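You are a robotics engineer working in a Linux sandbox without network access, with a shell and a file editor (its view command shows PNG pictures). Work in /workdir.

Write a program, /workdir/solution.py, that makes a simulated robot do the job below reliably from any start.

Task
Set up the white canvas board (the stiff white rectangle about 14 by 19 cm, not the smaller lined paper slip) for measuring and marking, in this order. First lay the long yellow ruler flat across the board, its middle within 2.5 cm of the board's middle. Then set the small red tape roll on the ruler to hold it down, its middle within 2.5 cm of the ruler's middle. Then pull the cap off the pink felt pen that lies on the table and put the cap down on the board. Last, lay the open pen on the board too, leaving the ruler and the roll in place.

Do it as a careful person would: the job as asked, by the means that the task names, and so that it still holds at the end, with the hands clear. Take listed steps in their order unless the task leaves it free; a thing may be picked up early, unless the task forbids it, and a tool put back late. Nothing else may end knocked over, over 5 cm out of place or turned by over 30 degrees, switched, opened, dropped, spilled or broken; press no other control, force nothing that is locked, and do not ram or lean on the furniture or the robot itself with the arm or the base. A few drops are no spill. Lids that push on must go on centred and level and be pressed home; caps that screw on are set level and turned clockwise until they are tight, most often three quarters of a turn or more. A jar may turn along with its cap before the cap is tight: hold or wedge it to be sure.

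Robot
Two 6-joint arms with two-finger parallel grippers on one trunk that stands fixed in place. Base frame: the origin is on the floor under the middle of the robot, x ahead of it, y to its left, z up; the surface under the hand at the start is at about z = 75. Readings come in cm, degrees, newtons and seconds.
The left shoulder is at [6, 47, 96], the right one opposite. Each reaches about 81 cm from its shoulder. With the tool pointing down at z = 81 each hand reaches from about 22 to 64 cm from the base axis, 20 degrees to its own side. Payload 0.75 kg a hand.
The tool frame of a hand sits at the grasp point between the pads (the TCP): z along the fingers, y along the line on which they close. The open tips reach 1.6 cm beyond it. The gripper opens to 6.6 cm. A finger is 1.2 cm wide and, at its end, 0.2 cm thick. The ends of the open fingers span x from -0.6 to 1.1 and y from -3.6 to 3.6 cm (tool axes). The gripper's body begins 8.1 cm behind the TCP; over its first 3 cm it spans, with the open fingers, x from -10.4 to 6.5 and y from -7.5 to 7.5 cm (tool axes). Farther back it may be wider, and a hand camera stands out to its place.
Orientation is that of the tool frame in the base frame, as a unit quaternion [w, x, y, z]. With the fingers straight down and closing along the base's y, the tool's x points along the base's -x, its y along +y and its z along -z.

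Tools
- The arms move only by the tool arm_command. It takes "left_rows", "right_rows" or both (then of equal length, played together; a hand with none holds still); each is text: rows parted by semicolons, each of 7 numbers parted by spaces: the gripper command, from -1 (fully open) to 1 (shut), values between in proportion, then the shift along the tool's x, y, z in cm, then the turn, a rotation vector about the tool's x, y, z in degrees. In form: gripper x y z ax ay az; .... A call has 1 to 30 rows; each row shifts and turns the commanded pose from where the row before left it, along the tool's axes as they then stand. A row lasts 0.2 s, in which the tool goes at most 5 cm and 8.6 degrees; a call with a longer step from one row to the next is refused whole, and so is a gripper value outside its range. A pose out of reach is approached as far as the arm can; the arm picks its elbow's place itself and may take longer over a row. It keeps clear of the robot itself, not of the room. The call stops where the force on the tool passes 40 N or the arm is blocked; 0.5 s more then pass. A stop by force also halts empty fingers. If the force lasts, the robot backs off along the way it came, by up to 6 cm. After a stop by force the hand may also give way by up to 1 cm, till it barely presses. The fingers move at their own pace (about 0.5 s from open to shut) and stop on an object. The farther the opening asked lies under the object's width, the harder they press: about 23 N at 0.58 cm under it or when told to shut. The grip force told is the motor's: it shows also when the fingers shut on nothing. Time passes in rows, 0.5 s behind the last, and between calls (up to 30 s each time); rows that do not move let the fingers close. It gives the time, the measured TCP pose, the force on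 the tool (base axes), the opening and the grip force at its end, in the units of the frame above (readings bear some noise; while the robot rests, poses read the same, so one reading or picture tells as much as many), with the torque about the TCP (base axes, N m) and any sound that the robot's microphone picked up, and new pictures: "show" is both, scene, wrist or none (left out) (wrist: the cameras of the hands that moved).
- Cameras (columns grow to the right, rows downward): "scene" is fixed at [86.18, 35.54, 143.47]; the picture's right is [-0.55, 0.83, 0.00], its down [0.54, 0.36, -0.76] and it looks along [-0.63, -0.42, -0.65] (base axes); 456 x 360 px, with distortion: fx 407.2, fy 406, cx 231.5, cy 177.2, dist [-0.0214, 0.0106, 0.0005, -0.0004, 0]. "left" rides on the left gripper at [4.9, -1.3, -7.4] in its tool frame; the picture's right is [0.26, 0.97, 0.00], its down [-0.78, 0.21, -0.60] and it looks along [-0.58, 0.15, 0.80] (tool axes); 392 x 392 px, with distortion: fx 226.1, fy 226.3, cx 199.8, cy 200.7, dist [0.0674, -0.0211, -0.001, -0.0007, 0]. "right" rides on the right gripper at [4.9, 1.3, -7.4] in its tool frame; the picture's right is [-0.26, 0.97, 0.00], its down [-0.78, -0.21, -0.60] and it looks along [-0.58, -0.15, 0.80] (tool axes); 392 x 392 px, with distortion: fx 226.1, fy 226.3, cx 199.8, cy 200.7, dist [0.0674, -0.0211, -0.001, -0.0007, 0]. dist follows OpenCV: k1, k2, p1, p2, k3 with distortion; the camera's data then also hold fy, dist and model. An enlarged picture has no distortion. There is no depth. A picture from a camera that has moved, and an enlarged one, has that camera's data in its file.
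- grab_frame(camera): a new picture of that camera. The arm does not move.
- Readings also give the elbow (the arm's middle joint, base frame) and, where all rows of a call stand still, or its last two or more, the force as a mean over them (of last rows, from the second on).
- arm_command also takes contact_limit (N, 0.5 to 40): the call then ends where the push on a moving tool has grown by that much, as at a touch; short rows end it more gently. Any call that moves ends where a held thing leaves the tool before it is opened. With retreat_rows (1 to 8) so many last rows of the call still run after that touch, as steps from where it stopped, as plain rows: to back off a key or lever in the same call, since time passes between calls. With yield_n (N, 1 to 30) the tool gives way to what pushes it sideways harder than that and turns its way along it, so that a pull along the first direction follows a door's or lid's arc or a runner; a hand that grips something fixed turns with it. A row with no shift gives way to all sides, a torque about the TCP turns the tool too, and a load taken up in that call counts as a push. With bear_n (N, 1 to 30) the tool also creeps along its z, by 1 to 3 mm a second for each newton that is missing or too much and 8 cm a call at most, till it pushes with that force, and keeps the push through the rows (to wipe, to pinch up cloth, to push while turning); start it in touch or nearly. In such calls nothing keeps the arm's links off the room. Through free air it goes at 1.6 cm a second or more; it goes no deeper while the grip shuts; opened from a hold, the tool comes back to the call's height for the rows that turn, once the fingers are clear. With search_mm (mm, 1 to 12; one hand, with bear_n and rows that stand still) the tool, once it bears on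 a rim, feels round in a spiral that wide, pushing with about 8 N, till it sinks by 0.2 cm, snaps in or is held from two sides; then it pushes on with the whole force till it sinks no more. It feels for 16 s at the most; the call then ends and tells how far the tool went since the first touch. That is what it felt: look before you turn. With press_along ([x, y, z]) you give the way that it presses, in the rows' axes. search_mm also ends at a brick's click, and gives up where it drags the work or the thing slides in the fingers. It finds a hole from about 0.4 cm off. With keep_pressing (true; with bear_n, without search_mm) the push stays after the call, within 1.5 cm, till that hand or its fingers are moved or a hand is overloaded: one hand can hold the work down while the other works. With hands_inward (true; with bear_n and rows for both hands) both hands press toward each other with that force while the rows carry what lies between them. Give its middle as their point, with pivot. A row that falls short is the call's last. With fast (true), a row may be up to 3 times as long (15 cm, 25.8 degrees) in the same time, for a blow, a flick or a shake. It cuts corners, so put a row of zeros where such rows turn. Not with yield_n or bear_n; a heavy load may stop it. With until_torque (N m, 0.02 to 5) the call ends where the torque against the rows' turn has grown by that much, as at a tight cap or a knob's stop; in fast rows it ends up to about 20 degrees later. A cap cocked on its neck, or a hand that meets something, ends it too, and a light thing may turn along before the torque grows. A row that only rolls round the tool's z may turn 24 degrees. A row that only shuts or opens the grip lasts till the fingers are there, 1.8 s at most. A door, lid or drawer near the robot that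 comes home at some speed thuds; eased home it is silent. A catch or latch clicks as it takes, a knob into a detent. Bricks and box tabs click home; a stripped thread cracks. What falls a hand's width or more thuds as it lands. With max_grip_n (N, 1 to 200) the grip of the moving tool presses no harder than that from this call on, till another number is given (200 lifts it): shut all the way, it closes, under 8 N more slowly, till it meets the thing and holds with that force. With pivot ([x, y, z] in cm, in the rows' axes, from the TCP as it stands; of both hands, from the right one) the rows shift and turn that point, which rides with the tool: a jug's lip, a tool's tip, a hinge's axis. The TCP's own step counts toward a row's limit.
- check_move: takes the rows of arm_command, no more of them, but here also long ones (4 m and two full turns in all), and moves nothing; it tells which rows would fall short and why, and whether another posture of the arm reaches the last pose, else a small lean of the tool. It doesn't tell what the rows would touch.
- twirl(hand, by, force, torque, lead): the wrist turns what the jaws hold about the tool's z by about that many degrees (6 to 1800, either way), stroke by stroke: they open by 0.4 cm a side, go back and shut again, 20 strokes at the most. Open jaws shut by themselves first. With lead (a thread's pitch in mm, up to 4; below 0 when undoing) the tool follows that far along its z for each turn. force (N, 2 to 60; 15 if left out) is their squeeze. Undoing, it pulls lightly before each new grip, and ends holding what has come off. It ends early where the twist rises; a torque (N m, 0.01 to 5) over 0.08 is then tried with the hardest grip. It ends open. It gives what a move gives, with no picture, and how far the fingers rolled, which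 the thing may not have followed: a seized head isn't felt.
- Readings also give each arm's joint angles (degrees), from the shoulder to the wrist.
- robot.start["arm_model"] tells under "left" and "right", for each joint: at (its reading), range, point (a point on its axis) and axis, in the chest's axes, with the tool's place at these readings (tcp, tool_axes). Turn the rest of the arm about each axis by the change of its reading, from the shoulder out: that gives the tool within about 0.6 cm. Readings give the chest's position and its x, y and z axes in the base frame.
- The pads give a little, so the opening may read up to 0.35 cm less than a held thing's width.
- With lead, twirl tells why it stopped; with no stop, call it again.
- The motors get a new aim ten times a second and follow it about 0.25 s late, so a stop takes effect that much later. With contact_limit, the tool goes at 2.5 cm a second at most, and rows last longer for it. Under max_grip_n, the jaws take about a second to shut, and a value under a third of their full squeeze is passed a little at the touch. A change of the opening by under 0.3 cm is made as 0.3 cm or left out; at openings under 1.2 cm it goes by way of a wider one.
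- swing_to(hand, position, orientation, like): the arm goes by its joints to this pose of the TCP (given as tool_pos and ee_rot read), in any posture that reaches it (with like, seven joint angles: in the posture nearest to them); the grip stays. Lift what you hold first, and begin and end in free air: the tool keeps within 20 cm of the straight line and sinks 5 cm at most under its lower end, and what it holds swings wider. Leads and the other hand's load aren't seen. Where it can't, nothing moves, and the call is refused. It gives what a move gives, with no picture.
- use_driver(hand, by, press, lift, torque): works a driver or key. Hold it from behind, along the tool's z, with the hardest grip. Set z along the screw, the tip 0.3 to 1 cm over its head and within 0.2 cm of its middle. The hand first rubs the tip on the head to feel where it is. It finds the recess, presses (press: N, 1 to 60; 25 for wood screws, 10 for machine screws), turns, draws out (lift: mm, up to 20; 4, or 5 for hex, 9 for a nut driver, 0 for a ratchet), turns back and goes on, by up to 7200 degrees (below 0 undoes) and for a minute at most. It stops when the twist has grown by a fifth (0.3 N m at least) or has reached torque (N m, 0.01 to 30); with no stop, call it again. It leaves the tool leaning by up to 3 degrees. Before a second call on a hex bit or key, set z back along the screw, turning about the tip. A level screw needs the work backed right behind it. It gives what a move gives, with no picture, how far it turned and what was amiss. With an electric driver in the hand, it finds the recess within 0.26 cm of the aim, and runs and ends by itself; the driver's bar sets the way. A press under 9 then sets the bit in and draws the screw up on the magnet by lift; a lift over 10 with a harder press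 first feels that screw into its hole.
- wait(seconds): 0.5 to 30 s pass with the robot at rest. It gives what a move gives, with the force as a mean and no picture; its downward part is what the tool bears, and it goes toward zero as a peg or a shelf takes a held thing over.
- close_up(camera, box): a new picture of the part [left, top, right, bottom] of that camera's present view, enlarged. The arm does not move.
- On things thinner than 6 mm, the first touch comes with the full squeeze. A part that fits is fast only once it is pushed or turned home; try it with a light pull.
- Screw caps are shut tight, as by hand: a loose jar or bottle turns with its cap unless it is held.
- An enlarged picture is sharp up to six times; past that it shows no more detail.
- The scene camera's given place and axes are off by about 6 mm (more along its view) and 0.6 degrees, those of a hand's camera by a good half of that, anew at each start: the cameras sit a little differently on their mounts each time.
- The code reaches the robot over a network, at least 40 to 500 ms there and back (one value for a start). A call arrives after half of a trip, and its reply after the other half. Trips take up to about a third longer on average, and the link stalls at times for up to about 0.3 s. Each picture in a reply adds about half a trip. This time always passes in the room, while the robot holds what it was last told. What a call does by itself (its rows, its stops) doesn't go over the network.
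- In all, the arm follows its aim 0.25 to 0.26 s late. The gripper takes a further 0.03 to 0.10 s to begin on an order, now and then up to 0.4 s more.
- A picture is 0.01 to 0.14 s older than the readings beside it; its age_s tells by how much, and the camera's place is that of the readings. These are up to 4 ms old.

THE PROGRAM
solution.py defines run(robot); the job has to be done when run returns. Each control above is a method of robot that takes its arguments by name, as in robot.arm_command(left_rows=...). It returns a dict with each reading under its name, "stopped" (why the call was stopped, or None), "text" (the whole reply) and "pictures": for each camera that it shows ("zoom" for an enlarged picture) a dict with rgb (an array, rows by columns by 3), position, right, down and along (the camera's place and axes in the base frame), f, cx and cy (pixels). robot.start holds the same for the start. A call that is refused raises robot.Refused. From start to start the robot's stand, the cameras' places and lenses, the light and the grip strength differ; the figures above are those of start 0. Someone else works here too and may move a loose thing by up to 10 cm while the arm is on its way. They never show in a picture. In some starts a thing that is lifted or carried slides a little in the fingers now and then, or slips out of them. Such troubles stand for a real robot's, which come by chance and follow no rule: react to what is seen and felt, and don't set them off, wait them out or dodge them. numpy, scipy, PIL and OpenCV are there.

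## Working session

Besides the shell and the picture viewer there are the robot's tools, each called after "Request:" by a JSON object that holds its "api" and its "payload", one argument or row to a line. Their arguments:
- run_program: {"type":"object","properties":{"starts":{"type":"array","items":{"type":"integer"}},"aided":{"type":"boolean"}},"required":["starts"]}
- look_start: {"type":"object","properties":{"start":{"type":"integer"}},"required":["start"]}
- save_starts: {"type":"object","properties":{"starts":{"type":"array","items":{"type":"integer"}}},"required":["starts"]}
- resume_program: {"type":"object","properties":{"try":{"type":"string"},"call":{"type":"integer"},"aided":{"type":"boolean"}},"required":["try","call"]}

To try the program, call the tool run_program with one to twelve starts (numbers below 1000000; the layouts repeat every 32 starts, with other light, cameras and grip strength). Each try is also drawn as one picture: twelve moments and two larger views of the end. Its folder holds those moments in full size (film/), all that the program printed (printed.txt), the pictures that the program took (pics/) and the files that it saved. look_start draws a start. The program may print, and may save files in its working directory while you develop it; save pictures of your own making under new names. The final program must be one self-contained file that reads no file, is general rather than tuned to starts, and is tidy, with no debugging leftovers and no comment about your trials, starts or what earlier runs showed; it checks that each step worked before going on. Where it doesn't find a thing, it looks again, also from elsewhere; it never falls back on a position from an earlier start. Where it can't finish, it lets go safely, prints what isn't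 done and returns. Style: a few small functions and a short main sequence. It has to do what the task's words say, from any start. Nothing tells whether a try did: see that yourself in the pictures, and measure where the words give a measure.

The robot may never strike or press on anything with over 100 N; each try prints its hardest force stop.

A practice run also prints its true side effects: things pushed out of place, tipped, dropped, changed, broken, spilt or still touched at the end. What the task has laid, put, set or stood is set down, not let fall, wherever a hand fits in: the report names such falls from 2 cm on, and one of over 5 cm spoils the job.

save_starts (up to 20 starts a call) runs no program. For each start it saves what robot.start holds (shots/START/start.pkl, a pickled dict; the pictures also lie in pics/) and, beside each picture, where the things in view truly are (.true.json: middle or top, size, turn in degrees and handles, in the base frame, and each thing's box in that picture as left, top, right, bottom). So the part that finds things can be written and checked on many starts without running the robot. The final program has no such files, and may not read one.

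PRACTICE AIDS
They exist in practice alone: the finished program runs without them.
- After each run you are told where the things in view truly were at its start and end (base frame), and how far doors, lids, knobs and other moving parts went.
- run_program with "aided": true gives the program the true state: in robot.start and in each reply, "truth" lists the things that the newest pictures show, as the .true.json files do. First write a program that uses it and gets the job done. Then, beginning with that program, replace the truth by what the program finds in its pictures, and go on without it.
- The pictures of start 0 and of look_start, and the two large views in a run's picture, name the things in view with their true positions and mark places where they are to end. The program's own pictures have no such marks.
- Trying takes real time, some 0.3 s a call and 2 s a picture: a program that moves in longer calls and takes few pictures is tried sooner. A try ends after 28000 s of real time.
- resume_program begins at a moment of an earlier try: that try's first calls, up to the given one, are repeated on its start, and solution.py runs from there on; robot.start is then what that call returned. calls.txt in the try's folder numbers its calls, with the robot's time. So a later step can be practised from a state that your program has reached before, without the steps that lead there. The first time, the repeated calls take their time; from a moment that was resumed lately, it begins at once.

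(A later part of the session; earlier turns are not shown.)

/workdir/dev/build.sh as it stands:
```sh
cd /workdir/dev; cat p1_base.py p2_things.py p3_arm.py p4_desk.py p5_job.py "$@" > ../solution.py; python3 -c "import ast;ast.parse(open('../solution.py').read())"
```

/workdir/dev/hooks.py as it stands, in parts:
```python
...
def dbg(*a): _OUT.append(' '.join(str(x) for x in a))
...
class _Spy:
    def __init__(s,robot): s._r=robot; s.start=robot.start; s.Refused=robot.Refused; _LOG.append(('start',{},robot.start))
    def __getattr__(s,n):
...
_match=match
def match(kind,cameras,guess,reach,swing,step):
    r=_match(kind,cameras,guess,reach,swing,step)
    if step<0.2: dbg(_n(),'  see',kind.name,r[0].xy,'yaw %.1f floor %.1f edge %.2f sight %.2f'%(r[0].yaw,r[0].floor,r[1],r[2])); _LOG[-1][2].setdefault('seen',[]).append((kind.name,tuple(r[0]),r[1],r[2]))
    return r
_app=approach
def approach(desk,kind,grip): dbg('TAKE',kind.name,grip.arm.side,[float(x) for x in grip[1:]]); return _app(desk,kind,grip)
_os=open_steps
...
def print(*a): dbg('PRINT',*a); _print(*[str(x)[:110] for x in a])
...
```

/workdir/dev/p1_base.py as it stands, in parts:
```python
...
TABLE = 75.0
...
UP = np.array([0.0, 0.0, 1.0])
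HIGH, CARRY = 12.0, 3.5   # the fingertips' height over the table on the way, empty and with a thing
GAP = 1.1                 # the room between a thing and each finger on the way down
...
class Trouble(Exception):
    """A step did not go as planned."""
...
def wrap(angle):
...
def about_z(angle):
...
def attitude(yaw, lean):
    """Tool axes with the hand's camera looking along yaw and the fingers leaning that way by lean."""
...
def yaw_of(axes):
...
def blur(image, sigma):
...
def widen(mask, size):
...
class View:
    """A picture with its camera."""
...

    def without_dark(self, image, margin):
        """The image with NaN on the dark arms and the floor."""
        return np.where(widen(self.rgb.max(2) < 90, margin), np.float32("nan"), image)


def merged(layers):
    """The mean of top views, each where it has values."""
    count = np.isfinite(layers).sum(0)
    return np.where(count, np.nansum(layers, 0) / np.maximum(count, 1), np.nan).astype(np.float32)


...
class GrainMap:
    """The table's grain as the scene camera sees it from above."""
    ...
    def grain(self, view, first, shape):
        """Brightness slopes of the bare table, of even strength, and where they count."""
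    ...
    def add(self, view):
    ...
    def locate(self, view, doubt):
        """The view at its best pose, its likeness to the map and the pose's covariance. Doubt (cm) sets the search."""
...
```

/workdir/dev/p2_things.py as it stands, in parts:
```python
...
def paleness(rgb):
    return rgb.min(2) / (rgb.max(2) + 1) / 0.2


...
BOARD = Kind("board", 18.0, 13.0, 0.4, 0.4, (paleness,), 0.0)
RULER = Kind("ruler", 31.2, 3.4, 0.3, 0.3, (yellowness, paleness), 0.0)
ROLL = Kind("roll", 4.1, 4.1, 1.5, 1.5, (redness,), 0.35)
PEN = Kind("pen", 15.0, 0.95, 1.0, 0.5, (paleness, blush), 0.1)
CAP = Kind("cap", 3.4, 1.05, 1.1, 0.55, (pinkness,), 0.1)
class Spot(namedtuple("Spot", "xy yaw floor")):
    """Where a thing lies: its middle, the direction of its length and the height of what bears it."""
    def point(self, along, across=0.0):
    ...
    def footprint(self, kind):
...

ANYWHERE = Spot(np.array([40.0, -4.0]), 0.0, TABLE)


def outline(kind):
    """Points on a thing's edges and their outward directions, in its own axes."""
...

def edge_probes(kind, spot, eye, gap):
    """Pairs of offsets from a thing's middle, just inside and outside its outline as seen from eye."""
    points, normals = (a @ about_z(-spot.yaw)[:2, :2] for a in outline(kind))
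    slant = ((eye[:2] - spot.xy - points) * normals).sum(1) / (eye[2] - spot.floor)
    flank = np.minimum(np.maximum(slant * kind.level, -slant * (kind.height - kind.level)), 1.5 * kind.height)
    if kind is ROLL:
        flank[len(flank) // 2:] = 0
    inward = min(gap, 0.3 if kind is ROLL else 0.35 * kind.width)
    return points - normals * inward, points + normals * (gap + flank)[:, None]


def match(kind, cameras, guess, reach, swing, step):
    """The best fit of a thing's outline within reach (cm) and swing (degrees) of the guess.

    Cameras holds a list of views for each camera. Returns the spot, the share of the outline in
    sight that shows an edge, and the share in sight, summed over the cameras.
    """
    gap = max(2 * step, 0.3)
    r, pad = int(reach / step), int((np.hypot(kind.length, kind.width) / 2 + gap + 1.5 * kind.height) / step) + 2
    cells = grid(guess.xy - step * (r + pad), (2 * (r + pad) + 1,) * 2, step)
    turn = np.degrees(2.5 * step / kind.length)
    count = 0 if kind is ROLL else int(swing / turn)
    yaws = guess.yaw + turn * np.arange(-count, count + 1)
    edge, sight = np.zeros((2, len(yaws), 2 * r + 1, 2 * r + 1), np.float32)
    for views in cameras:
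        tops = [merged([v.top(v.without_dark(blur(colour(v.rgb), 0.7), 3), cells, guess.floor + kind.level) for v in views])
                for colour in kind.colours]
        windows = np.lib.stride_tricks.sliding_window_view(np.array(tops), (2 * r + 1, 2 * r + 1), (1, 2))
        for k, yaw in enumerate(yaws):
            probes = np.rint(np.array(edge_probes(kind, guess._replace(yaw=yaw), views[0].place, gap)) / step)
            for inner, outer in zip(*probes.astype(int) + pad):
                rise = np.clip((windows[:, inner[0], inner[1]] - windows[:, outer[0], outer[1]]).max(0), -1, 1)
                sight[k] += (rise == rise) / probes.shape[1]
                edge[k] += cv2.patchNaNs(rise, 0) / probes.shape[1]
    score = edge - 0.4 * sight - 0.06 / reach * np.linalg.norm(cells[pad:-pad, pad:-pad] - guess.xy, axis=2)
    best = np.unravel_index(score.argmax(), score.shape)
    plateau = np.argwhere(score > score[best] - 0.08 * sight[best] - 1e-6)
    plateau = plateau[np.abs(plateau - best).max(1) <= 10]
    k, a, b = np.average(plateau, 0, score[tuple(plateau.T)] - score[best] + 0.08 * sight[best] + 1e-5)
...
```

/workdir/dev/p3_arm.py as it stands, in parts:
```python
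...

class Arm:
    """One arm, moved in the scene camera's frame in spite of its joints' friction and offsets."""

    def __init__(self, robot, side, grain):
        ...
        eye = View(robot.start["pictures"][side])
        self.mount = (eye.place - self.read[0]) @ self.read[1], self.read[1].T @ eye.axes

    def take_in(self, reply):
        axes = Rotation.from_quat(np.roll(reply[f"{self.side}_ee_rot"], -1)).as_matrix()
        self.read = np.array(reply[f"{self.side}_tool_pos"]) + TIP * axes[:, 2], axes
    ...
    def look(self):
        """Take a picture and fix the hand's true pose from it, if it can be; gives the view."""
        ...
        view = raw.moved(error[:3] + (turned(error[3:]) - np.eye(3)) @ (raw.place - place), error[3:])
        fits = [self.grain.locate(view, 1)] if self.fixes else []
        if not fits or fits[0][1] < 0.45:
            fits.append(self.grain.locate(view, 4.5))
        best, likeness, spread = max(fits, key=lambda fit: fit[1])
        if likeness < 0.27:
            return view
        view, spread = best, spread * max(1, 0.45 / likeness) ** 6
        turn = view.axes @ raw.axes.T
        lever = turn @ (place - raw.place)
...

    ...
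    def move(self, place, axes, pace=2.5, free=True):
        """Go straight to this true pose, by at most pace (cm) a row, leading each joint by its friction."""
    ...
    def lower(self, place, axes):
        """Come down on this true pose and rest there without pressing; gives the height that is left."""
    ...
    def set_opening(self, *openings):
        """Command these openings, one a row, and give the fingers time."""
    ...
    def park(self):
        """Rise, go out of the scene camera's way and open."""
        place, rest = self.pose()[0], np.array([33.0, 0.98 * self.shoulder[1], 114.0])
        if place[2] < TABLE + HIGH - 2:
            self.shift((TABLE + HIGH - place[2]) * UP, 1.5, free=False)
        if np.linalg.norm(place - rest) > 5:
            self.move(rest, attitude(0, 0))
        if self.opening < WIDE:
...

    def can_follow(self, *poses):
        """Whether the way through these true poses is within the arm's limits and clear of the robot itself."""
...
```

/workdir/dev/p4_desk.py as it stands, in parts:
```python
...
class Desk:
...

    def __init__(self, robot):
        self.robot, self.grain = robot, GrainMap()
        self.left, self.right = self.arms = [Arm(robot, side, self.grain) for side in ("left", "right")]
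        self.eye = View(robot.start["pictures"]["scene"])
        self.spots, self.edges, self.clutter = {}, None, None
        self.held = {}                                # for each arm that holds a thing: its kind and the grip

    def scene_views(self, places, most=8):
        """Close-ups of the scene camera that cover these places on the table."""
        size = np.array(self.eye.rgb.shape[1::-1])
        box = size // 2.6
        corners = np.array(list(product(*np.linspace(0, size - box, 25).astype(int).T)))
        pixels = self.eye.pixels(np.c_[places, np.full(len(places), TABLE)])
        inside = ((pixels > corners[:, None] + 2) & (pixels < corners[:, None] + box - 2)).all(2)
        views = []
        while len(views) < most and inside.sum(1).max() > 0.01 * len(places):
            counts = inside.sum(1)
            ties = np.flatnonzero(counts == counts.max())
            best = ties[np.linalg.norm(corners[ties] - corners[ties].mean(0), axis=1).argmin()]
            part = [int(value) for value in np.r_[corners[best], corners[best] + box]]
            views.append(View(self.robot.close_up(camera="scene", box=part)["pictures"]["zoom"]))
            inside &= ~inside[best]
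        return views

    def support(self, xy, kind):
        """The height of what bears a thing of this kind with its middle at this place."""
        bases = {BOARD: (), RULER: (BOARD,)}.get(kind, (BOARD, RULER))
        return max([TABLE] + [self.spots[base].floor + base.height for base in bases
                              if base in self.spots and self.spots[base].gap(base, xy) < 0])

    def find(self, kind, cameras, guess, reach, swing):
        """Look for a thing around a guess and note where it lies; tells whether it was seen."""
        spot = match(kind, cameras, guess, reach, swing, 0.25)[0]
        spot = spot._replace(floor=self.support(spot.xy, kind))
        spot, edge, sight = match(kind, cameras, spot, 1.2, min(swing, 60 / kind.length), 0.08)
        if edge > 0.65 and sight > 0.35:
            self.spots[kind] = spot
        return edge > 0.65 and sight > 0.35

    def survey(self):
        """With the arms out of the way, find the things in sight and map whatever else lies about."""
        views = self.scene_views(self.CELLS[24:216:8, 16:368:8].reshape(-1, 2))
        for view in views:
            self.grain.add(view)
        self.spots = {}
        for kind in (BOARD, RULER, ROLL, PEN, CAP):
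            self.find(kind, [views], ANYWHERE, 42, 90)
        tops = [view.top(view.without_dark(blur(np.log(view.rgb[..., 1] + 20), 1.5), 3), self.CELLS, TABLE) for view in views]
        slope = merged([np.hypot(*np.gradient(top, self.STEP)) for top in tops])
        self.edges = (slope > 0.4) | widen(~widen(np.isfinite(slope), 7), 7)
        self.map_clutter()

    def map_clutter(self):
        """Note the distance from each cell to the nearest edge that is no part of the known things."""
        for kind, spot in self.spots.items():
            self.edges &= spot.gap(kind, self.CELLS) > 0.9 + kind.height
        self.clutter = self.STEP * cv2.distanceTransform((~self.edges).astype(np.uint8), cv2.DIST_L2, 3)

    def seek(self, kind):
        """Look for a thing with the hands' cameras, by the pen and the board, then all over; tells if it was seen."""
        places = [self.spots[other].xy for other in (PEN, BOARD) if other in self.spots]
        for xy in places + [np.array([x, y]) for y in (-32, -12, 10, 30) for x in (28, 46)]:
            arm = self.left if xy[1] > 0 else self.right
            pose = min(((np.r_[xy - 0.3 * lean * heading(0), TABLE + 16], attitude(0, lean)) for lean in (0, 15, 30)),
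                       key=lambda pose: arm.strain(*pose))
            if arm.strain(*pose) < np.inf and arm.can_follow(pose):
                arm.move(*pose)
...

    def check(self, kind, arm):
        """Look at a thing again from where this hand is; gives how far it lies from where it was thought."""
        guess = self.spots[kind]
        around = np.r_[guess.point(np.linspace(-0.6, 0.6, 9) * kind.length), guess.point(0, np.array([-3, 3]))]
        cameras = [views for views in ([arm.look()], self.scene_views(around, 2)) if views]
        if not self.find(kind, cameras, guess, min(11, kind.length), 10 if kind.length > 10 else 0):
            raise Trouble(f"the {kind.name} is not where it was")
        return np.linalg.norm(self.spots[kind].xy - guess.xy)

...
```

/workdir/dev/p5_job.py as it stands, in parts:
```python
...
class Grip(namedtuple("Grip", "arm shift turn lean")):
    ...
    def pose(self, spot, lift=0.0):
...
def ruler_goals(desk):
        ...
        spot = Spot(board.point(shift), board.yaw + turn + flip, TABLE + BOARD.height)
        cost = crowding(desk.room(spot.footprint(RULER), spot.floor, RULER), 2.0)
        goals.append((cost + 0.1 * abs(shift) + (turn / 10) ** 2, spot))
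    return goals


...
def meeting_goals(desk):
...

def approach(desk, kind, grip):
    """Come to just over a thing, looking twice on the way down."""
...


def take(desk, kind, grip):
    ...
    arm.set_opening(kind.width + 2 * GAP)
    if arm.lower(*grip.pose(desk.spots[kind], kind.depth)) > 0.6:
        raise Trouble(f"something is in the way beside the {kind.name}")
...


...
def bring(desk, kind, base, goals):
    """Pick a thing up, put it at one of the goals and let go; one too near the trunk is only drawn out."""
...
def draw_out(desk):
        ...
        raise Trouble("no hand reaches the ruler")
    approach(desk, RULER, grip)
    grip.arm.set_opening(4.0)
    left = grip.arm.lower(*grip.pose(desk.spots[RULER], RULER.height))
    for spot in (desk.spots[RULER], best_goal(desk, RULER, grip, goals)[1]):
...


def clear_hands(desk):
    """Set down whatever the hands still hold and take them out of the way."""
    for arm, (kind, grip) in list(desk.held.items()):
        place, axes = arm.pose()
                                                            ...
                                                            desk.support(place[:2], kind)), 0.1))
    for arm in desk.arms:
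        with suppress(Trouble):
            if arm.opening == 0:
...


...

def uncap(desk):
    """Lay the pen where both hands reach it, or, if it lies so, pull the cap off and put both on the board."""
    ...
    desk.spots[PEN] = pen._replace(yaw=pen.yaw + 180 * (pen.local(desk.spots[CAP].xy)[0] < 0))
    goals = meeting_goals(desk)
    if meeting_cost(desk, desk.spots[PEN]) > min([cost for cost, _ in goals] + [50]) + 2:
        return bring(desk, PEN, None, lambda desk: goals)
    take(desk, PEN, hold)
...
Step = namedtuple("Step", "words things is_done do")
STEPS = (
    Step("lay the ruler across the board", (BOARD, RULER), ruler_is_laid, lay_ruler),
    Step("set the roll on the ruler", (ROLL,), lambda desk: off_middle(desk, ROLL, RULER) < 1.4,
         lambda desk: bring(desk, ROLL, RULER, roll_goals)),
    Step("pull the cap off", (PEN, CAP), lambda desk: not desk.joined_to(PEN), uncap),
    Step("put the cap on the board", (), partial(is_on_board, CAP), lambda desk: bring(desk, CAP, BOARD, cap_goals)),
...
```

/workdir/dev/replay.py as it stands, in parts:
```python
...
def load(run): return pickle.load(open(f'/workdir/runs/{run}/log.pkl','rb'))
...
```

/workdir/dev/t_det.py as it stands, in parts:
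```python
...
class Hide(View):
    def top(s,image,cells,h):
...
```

```bash
cd /workdir/dev; python3 - <<'E'
def sub(f,a,b):
    s=open(f).read(); assert s.count(a)==1,(f,a,s.count(a)); open(f,'w').write(s.replace(a,b))
def cut(f,a,b,new):
    s=open(f).read(); i=s.index(a); j=s.index(b,i) if b else len(s); open(f,'w').write(s[:i]+new+s[j:])
# --- view
cut('p1_base.py','    def without_dark','def merged','''    def without_dark(self, image, margin, enclosed=True):
        """The image with NaN on the dark arms and floor and, if asked, on dark shapes within the picture."""
        dark = np.pad(self.rgb.max(2) < 90, 1, constant_values=True)
        if not enclosed:
            shapes = cv2.connectedComponents(dark.astype(np.uint8))[1]
            dark = shapes == shapes[0, 0]
        return np.where(widen(dark[1:-1, 1:-1], margin), np.float32("nan"), image)


''')
# --- colours, matching
sub('p2_things.py','return rgb.min(2) / (rgb.max(2) + 1) / 0.2','return np.minimum(rgb.min(2) / (rgb.max(2) + 1), 0.72) / 0.2')
cut('p2_things.py','def edge_probes','def match','''def edge_probes(kind, spot, eye, gap):
    """Offsets from a thing's middle to just inside and just outside its outline, as seen from eye.

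    They come in twos: a thin thing has to stand out against what lies on both its sides.
    """
    points, normals = (a @ about_z(-spot.yaw)[:2, :2] for a in outline(kind))
    slant = ((eye[:2] - spot.xy - points) * normals).sum(1) / (eye[2] - spot.floor)
    flank = np.minimum(np.maximum(slant * kind.level, -slant * (kind.height - kind.level)), 1.5 * kind.height)
    if kind is ROLL:
        flank[len(flank) // 2:] = 0
    inward = min(gap, 0.3 if kind is ROLL else 0.35 * kind.width)
    probes = np.array([points - normals * inward, points + normals * (gap + flank)[:, None]])
    paired = outline(kind)[1][:, 1:] * (kind.width < 2) != 0
    return np.stack([probes, np.where(paired, np.roll(probes, len(points) // 2, 1), probes)], 2)


''')
cut('p2_things.py','    for views in cameras:','    best = np.unravel','''    for views in cameras:
        tops = [merged([view.top(view.without_dark(blur(colour(view.rgb), 0.7), 3, False), cells, guess.floor + kind.level)
                        for view in views]) for colour in kind.colours]
        windows = np.lib.stride_tricks.sliding_window_view(np.array(tops), (2 * r + 1, 2 * r + 1), (1, 2))
        for k, yaw in enumerate(yaws):
            probes = np.rint(edge_probes(kind, guess._replace(yaw=yaw), views[0].place, gap) / step).astype(int) + pad
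            for pairs in zip(*probes):
                inner, outer = (np.maximum(windows[:, a, b], windows[:, c, d]) for (a, b), (c, d) in pairs)
                rise = np.clip((inner - outer).max(0), -1, 1)
                sight[k] += (rise == rise) / probes.shape[1]
                edge[k] += cv2.patchNaNs(rise, 0) / probes.shape[1]
    offside = np.linalg.norm(cells[pad:-pad, pad:-pad] - guess.xy, axis=2) / reach
    score = edge - 0.4 * sight - 2 * np.maximum(IN_SIGHT - sight, 0) * (sight > 0) - 0.06 * offside
''')
sub('p2_things.py','''ANYWHERE = Spot(np.array([40.0, -4.0]), 0.0, TABLE)
''','''ANYWHERE = Spot(np.array([40.0, -4.0]), 0.0, TABLE)
IN_SIGHT, CLEAR = 0.5, 0.65    # a thing counts as seen with so much of its outline in sight, and so much of that clear
''')
sub('p2_things.py',' - 2 * np.maximum(IN_SIGHT - sight, 0) * (sight > 0)',' - 2 * np.maximum(IN_SIGHT - sight, 0)')
# --- arm
cut('p3_arm.py','        fits = [self.grain.locate(view, 1)]','        turn = view.axes','''        fits = [self.grain.locate(view, 1)] if self.fixes else []
        if not fits or fits[0][1] < 0.45:
            fits.append(self.grain.locate(view, 4.5))
        best, likeness, spread = max(fits, key=lambda fit: fit[1])
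        if likeness < 0.35 + 0.04 * np.linalg.norm(best.place - view.place) * bool(self.fixes):
            return view
        view, spread = best, spread * max(1, 0.5 / likeness) ** 6
''')
sub('p3_arm.py','''        place, rest = self.pose()[0], np.array([33.0, 0.98 * self.shoulder[1], 114.0])
''','''        place = self.pose()[0]
''')
sub('p3_arm.py','''        if np.linalg.norm(place - rest) > 5:
            self.move(rest, attitude(0, 0))''','''        if np.linalg.norm(place - self.rest) > 5:
            self.move(self.rest, attitude(0, 0))''')
sub('p3_arm.py','''self.read[1].T @ eye.axes
''','''self.read[1].T @ eye.axes
        self.rest = min((np.array([x, 0.98 * self.shoulder[1], 114.0]) for x in (33, 20, 46)),
                        key=partial(shadow, robot.start["pictures"]["scene"]["position"]))
''')
sub('p3_arm.py','''class Arm:''','''def shadow(eye, place):
    """How much of the table a hand at this place hides from a camera at eye."""
    rays = np.array(list(product(range(20, 61, 4), range(-40, 33, 4), [TABLE]))) - eye
    rays /= np.linalg.norm(rays, axis=1, keepdims=True)
    return sum((np.linalg.norm(np.cross(rays, place + up * UP - eye), axis=1) < 8).sum() for up in (0, 10, 20))


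class Arm:''')
# --- desk
cut('p4_desk.py','    def __init__','    def support','''    def __init__(self, robot):
        self.robot, self.grain = robot, GrainMap()
        self.left, self.right = self.arms = [Arm(robot, side, self.grain) for side in ("left", "right")]
        self.eye = View(robot.start["pictures"]["scene"])
        self.spots, self.hints = {}, {}               # where things lie, and where to look first for lost ones
        self.edges = self.clutter = None
        self.held = {}                                # for each arm that holds a thing: its kind and the grip

    def scene_views(self, places, most):
        """Close-ups of the scene camera that cover these places on the table."""
        size = np.array(self.eye.rgb.shape[1::-1])
        pixels = self.eye.pixels(np.c_[places, np.full(len(places), TABLE)])
        box = np.rint(size * np.clip((np.ptp(pixels, axis=0) / size).max() + 0.04, 0.2, 0.385))
        corners = np.array(list(product(*np.linspace(0, size - box, 40).astype(int).T)))
        inside = ((pixels > corners[:, None] + 2) & (pixels < corners[:, None] + box - 2)).all(2)
        views = []
        while len(views) < most and inside.sum(1).max() > 0.01 * len(places):
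            counts = inside.sum(1)
            ties = np.flatnonzero(counts == counts.max())
            best = ties[np.linalg.norm(corners[ties] - corners[ties].mean(0), axis=1).argmin()]
            part = [int(value) for value in np.r_[corners[best], corners[best] + box]]
            views.append(View(self.robot.close_up(camera="scene", box=part)["pictures"]["zoom"]))
            inside &= ~inside[best]
        return views

    def views_of(self, kind, spot):
        return self.scene_views(np.vstack([spot.footprint(kind) + shift for shift in product((-2, 2), repeat=2)]), 2)

''')
cut('p4_desk.py','    def find(self','    def map_clutter','''    def find(self, kind, cameras, guess, reach, swing):
        """Look for a thing around a guess and note where it lies; tells whether it was seen."""
        cameras = [views for views in cameras if views]
        spot = match(kind, cameras, guess, reach, swing, 0.25)[0]
        spot = spot._replace(floor=self.support(spot.xy, kind))
        spot, edge, sight = match(kind, cameras, spot, 1.2, min(swing, 60 / kind.length), 0.08)
        if edge > CLEAR and sight > IN_SIGHT:
            self.spots[kind] = spot
        return edge > CLEAR and sight > IN_SIGHT

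    def whereabouts(self, kind):
        """Guesses and reaches for a thing. Many things are pale and thin, so the pen is sought by its cap."""
        guesses = [(self.hints[kind], 12)] if kind in self.hints else []
        if kind is not PEN:
            return guesses + [(ANYWHERE, 42)]
        return guesses + [(self.spots[other], 8) for other in (CAP, BOARD) if other in self.spots]

    def survey(self):
        """With the arms out of the way, find the things in sight and map whatever else lies about."""
        views = self.scene_views(self.CELLS[24:216:8, 16:368:8].reshape(-1, 2), 8)
        for view in views:
            self.grain.add(view)
        self.hints, self.spots = {**self.hints, **self.spots}, {}
        for kind in (BOARD, RULER, ROLL, CAP, PEN):
            for guess, reach in self.whereabouts(kind):
                spot = match(kind, [views], guess, reach, 90, 0.25)[0]
                self.hints.setdefault(kind, spot)
                if self.find(kind, [self.views_of(kind, spot)], spot, 1.5, 20):
                    break
        tops = [view.top(view.without_dark(blur(np.log(view.rgb[..., 1] + 20), 1.5), 3), self.CELLS, TABLE)
                for view in views]
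        slope = merged([np.hypot(*np.gradient(top, self.STEP)) for top in tops])
        self.edges = (slope > 0.4) | widen(~widen(np.isfinite(slope), 7), 7)
        self.map_clutter()

''')
sub('p4_desk.py','''        """Look for a thing with the hands' cameras, by the pen and the board, then all over; tells if it was seen."""
        places = [self.spots[other].xy for other in (PEN, BOARD) if other in self.spots]
''','''        """Look for a thing with the hands' cameras, where it is likely, then all over; tells if it was seen."""
        places = [guess.xy for guess, _ in self.whereabouts(kind)]
''')
cut('p4_desk.py','''        around = np.r_[guess.point''','''            raise Trouble(f"the {kind.name} is not where''','''        cameras = [[arm.look()], self.views_of(kind, guess)]
        if not self.find(kind, cameras, guess, 4, 10 if kind.length > 10 else 0):
''')
# --- job
cut('p5_job.py','def approach','    if arm.lower(*grip.pose(desk.spots[kind], kind.depth','''def approach(desk, kind, grip, opening):
    """Come to just over a thing with this opening, looking twice on the way down."""
    arm = grip.arm
    arm.move(*grip.pose(desk.spots[kind], HIGH))
    for lift in (7.5, 3.0):
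        arm.move(*grip.pose(desk.spots[kind], lift), 1.5)
        if desk.check(kind, arm) > 2.5:
            raise Trouble(f"the {kind.name} has been moved")
        if not arm.can_follow(grip.pose(desk.spots[kind])):
            raise Trouble(f"the {arm.side} hand can't get down to the {kind.name} this way")
        if arm.opening != opening:
            arm.set_opening(opening)
    if not arm.fixes:
        raise Trouble(f"the {arm.side} hand's true place is not known")


def take(desk, kind, grip):
    """Grip a thing where it lies."""
    arm = grip.arm
    approach(desk, kind, grip, kind.width + 2 * GAP)
''')
sub('p5_job.py','''    approach(desk, RULER, grip)
    grip.arm.set_opening(4.0)
''','''    approach(desk, RULER, grip, 4.0)
''')
sub('p5_job.py','''spot.floor, RULER), 2.0)
        goals.append((cost + 0.1 * abs(shift) + (turn / 10) ** 2, spot))''','''spot.floor, RULER), 1.5)
        goals.append((cost + 0.3 * abs(shift) + (turn / 6) ** 2, spot))''')
cut('p5_job.py','''    goals = meeting_goals(desk)
    if meeting_cost''','''        return bring(desk, PEN, None''','''    goals = meeting_goals(desk)
    if not is_at_good_goal(desk.spots[PEN], goals):
''')
sub('p5_job.py','''def uncap(desk):''','''def is_at_good_goal(spot, goals):
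    least = min([cost for cost, _ in goals] + [50])
    return any(cost < least + 2 and np.linalg.norm(goal.xy - spot.xy) < 1.5 and abs(wrap(goal.yaw - spot.yaw)) < 8
               for cost, goal in goals)


def uncap(desk):''')
sub('p5_job.py','(BOARD, RULER), ruler_is_laid','(BOARD, RULER, ROLL), ruler_is_laid')
sub('p5_job.py','''Step("set the roll on the ruler", (ROLL,),''','''Step("set the roll on the ruler", (),''')
sub('p5_job.py','(PEN, CAP), lambda desk: not','(CAP, PEN), lambda desk: not')
cut('p5_job.py','''    for arm, (kind, grip) in list(desk.held.items()):''','''    for arm in desk.arms:
        with suppress''','''    for arm, (kind, grip) in desk.held.items():
        place, axes = arm.pose()
        spot = Spot(place[:2], yaw_of(axes) - grip.turn, desk.support(place[:2], kind))
        desk.spots[kind] = spot = spot._replace(xy=spot.point(-grip.shift))
        if arm.width > kind.width / 2:
            with suppress(Trouble):
                arm.lower(*grip.pose(spot, 0.1))
''')
sub('hooks.py','''def approach(desk,kind,grip): dbg('TAKE',kind.name,grip.arm.side,[float(x) for x in grip[1:]]); return _app(desk,kind,grip)''','''def approach(desk,kind,grip,o): dbg('TAKE',kind.name,grip.arm.side,[float(x) for x in grip[1:]]); return _app(desk,kind,grip,o)''')
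E
time python3 t_det.py roll,pen,cap,ruler 012 009; python3 - <<'E'
import pickle
print(pickle.load(open('/workdir/shots/0/start.pkl','rb'))['arm_model']['right']['range'])
E
```

```text
ROLL 10#7 d0.2 e0.86 s1.00 F[65 -9]e0.55s0.86 | 10#89 d0.3 e0.86 s1.00  | 10#155B d0.1 e1.00 s1.00  | 3#9 d0.3 e1.00 s1.00 F[ 60 -13]e0.41s1.00 | 3#96B d0.0 e1.00 s1.00  | 3#218B d0.0 e1.00 s1.00 F[36 -2]e0.43s0.97 | 4#9 d0.2 e1.00 s1.00 F[53 -7]e0.39s1.00 | 4#140B d0.2 e1.00 s1.00  | 5#7 d0.4 e1.00 s1.00 F[ 49 -13]e0.39s0.86 | 5#135B d0.1 e1.00 s1.00  | 7#8 d3.0 e0.00 s0.50 F[ 64 -10]e0.56s0.58 | 7#157B d0.6 e0.95 s0.64  | 7#316 d0.2 e0.58 s1.00  | 7#384B d0.1 e0.99 s1.00  | 7#769 d0.6 e0.53 s1.00  | 7#809B d0.1 e1.00 s1.00 F[ 64 -10]e0.55s0.58 | 8#7 d0.2 e0.99 s1.00 F[ 58 -10]e0.47s1.00 | 8#119 d0.2 e0.96 s0.86  | 8#193B d0.1 e1.00 s1.00  | 1#9 d0.3 e1.00 s1.00 F[ 53 -14]e0.44s1.00 | 1#80B d0.0 e1.00 s1.00 
PEN 10#7 d0.6 e1.00 s1.00 F[62 10]e0.38s1.00 | 10#192 d0.8 e1.00 s1.00  | 10#307B d0.1 e1.00 s1.00  | 3#9 d0.2 e1.00 s1.00 F[58 -7]e0.66s1.00 | 3#138 d0.3 e1.00 s1.00  | 3#218B d0.6 e0.98 s1.00 F[58 -7]e0.65s1.00 | 4#9 d0.1 e1.00 s1.00 F[53 -8]e0.74s1.00 | 4#179 d0.4 e1.00 s1.00  | 4#256B d0.4 e1.00 s1.00 F[53 -8]e0.72s1.00 | 5#7 d0.7 e1.00 s1.00 F[ 26 -17]e0.75s1.00 | 5#170 d0.8 e1.00 s1.00  | 5#248B d0.3 e0.99 s1.00 F[32  8]e0.75s1.00 | 7#8 d0.6 e1.00 s1.00 F[54 -5]e0.90s1.00 | 7#198 d0.5 e1.00 s1.00  | 7#276B d0.9 e0.79 s1.00  | 8#7 d0.1 e1.00 s1.00 F[57 10]e1.00s1.00 | 8#232 d0.3 e1.00 s1.00  | 8#306B d0.9 e0.90 s1.00 F[57 10]e1.00s1.00 | 1#9 d0.7 e1.00 s1.00 F[51 -9]e0.80s1.00 | 1#118 d0.2 e1.00 s1.00  | 1#195B d0.4 e1.00 s1.00 F[51 -9]e0.74s1.00
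CAP 10#7 d0.7 e1.00 s1.00 F[54  0]e0.78s1.00 | 10#192 d0.3 e1.00 s1.00  | 10#307B d0.1 e1.00 s1.00  | 3#9 d0.5 e0.95 s1.00 F[58 -1]e0.70s1.00 | 3#138 d0.2 e1.00 s1.00  | 3#218B d0.1 e1.00 s1.00 F[55 -2]e0.72s1.00 | 4#9 d0.3 e0.97 s1.00 F[ 62 -26]e0.27s1.00 | 4#179 d0.1 e1.00 s1.00  | 4#256B d0.2 e1.00 s1.00 F[ 64 -26]e0.30s1.00 | 5#7 d0.7 e0.90 s1.00 F[48 -1]e0.61s1.00 | 5#170 d0.4 e1.00 s1.00  | 5#248B d0.2 e1.00 s1.00 F[48 -1]e0.80s1.00 | 7#8 d0.4 e1.00 s1.00 F[53  2]e0.65s1.00 | 7#198 d0.2 e1.00 s1.00  | 7#276B d0.3 e1.00 s1.00  | 8#7 d0.2 e1.00 s1.00 F[59 -4]e0.55s1.00 | 8#232 d0.2 e1.00 s1.00  | 8#306B d0.1 e1.00 s1.00 F[59 -4]e0.57s1.00 | 1#9 d0.7 e0.94 s1.00 F[51  0]e0.48s1.00 | 1#118 d0.4 e1.00 s1.00  | 1#195B d0.2 e1.00 s1.00 F[37  1]e0.43s1.00
RULER 10#7 d0.3 e1.00 s1.00 F[54  6]e0.44s1.00 | 10#44B d0.1 e1.00 s1.00  | 10#155B d0.1 e0.87 s1.00  | 3#9 d0.3 e1.00 s1.00 F[35 -1]e0.56s0.71 | 3#53B d0.1 e1.00 s1.00  | 3#96B d0.2 e0.95 s1.00  | 3#218B d0.2 e0.95 s1.00 F[36 -1]e0.60s0.63 | 4#9 d0.2 e1.00 s1.00 F[45 -2]e0.51s0.89 | 4#28 d0.2 e1.00 s1.00  | 4#59 d0.2 e1.00 s1.00  | 4#98B d0.1 e1.00 s1.00  | 4#140B d0.3 e0.96 s1.00  | 5#7 d0.5 e1.00 s1.00 F[34 -1]e0.50s0.89 | 5#56 d0.7 e1.00 s1.00  | 5#97B d0.1 e1.00 s1.00  | 5#135B d0.2 e0.98 s1.00  | 7#8 d0.5 e1.00 s1.00 F[40 13]e0.58s0.61 | 7#48B d0.1 e0.81 s0.89  | 7#90B d0.4 e0.89 s1.00  | 7#157B d0.3 e0.75 s0.61  | 7#316B d0.3 e0.82 s0.82  | 7#384B d0.3 e0.70 s0.71  | 7#769B d0.3 e0.79 s0.71  | 7#809B d0.4 e0.71 s0.74 F[19 37]e0.84s0.50 | 8#7 d0.4 e1.00 s0.58 F[58 -2]e0.44s1.00 | 8#69 d0.4 e1.00 s1.00  | 8#106B d0.0 e1.00 s1.00  | 8#193B d0.3 e0.95 s1.00  | 1#9 d0.6 e1.00 s1.00 F[42 -2]e0.45s1.00 | 1#44B d0.0 e1.00 s1.00  | 1#80B d0.2 e0.96 s1.00 
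[[-175.0, 175.0], [-104.0, 70.0], [0.0, 0.0], [2.0, 178.0], [-175.0, 175.0], [-105.0, 126.0], [-175.0, 175.0]]
real	0m59.795s
user	1m40.712s
sys	0m4.116s
```

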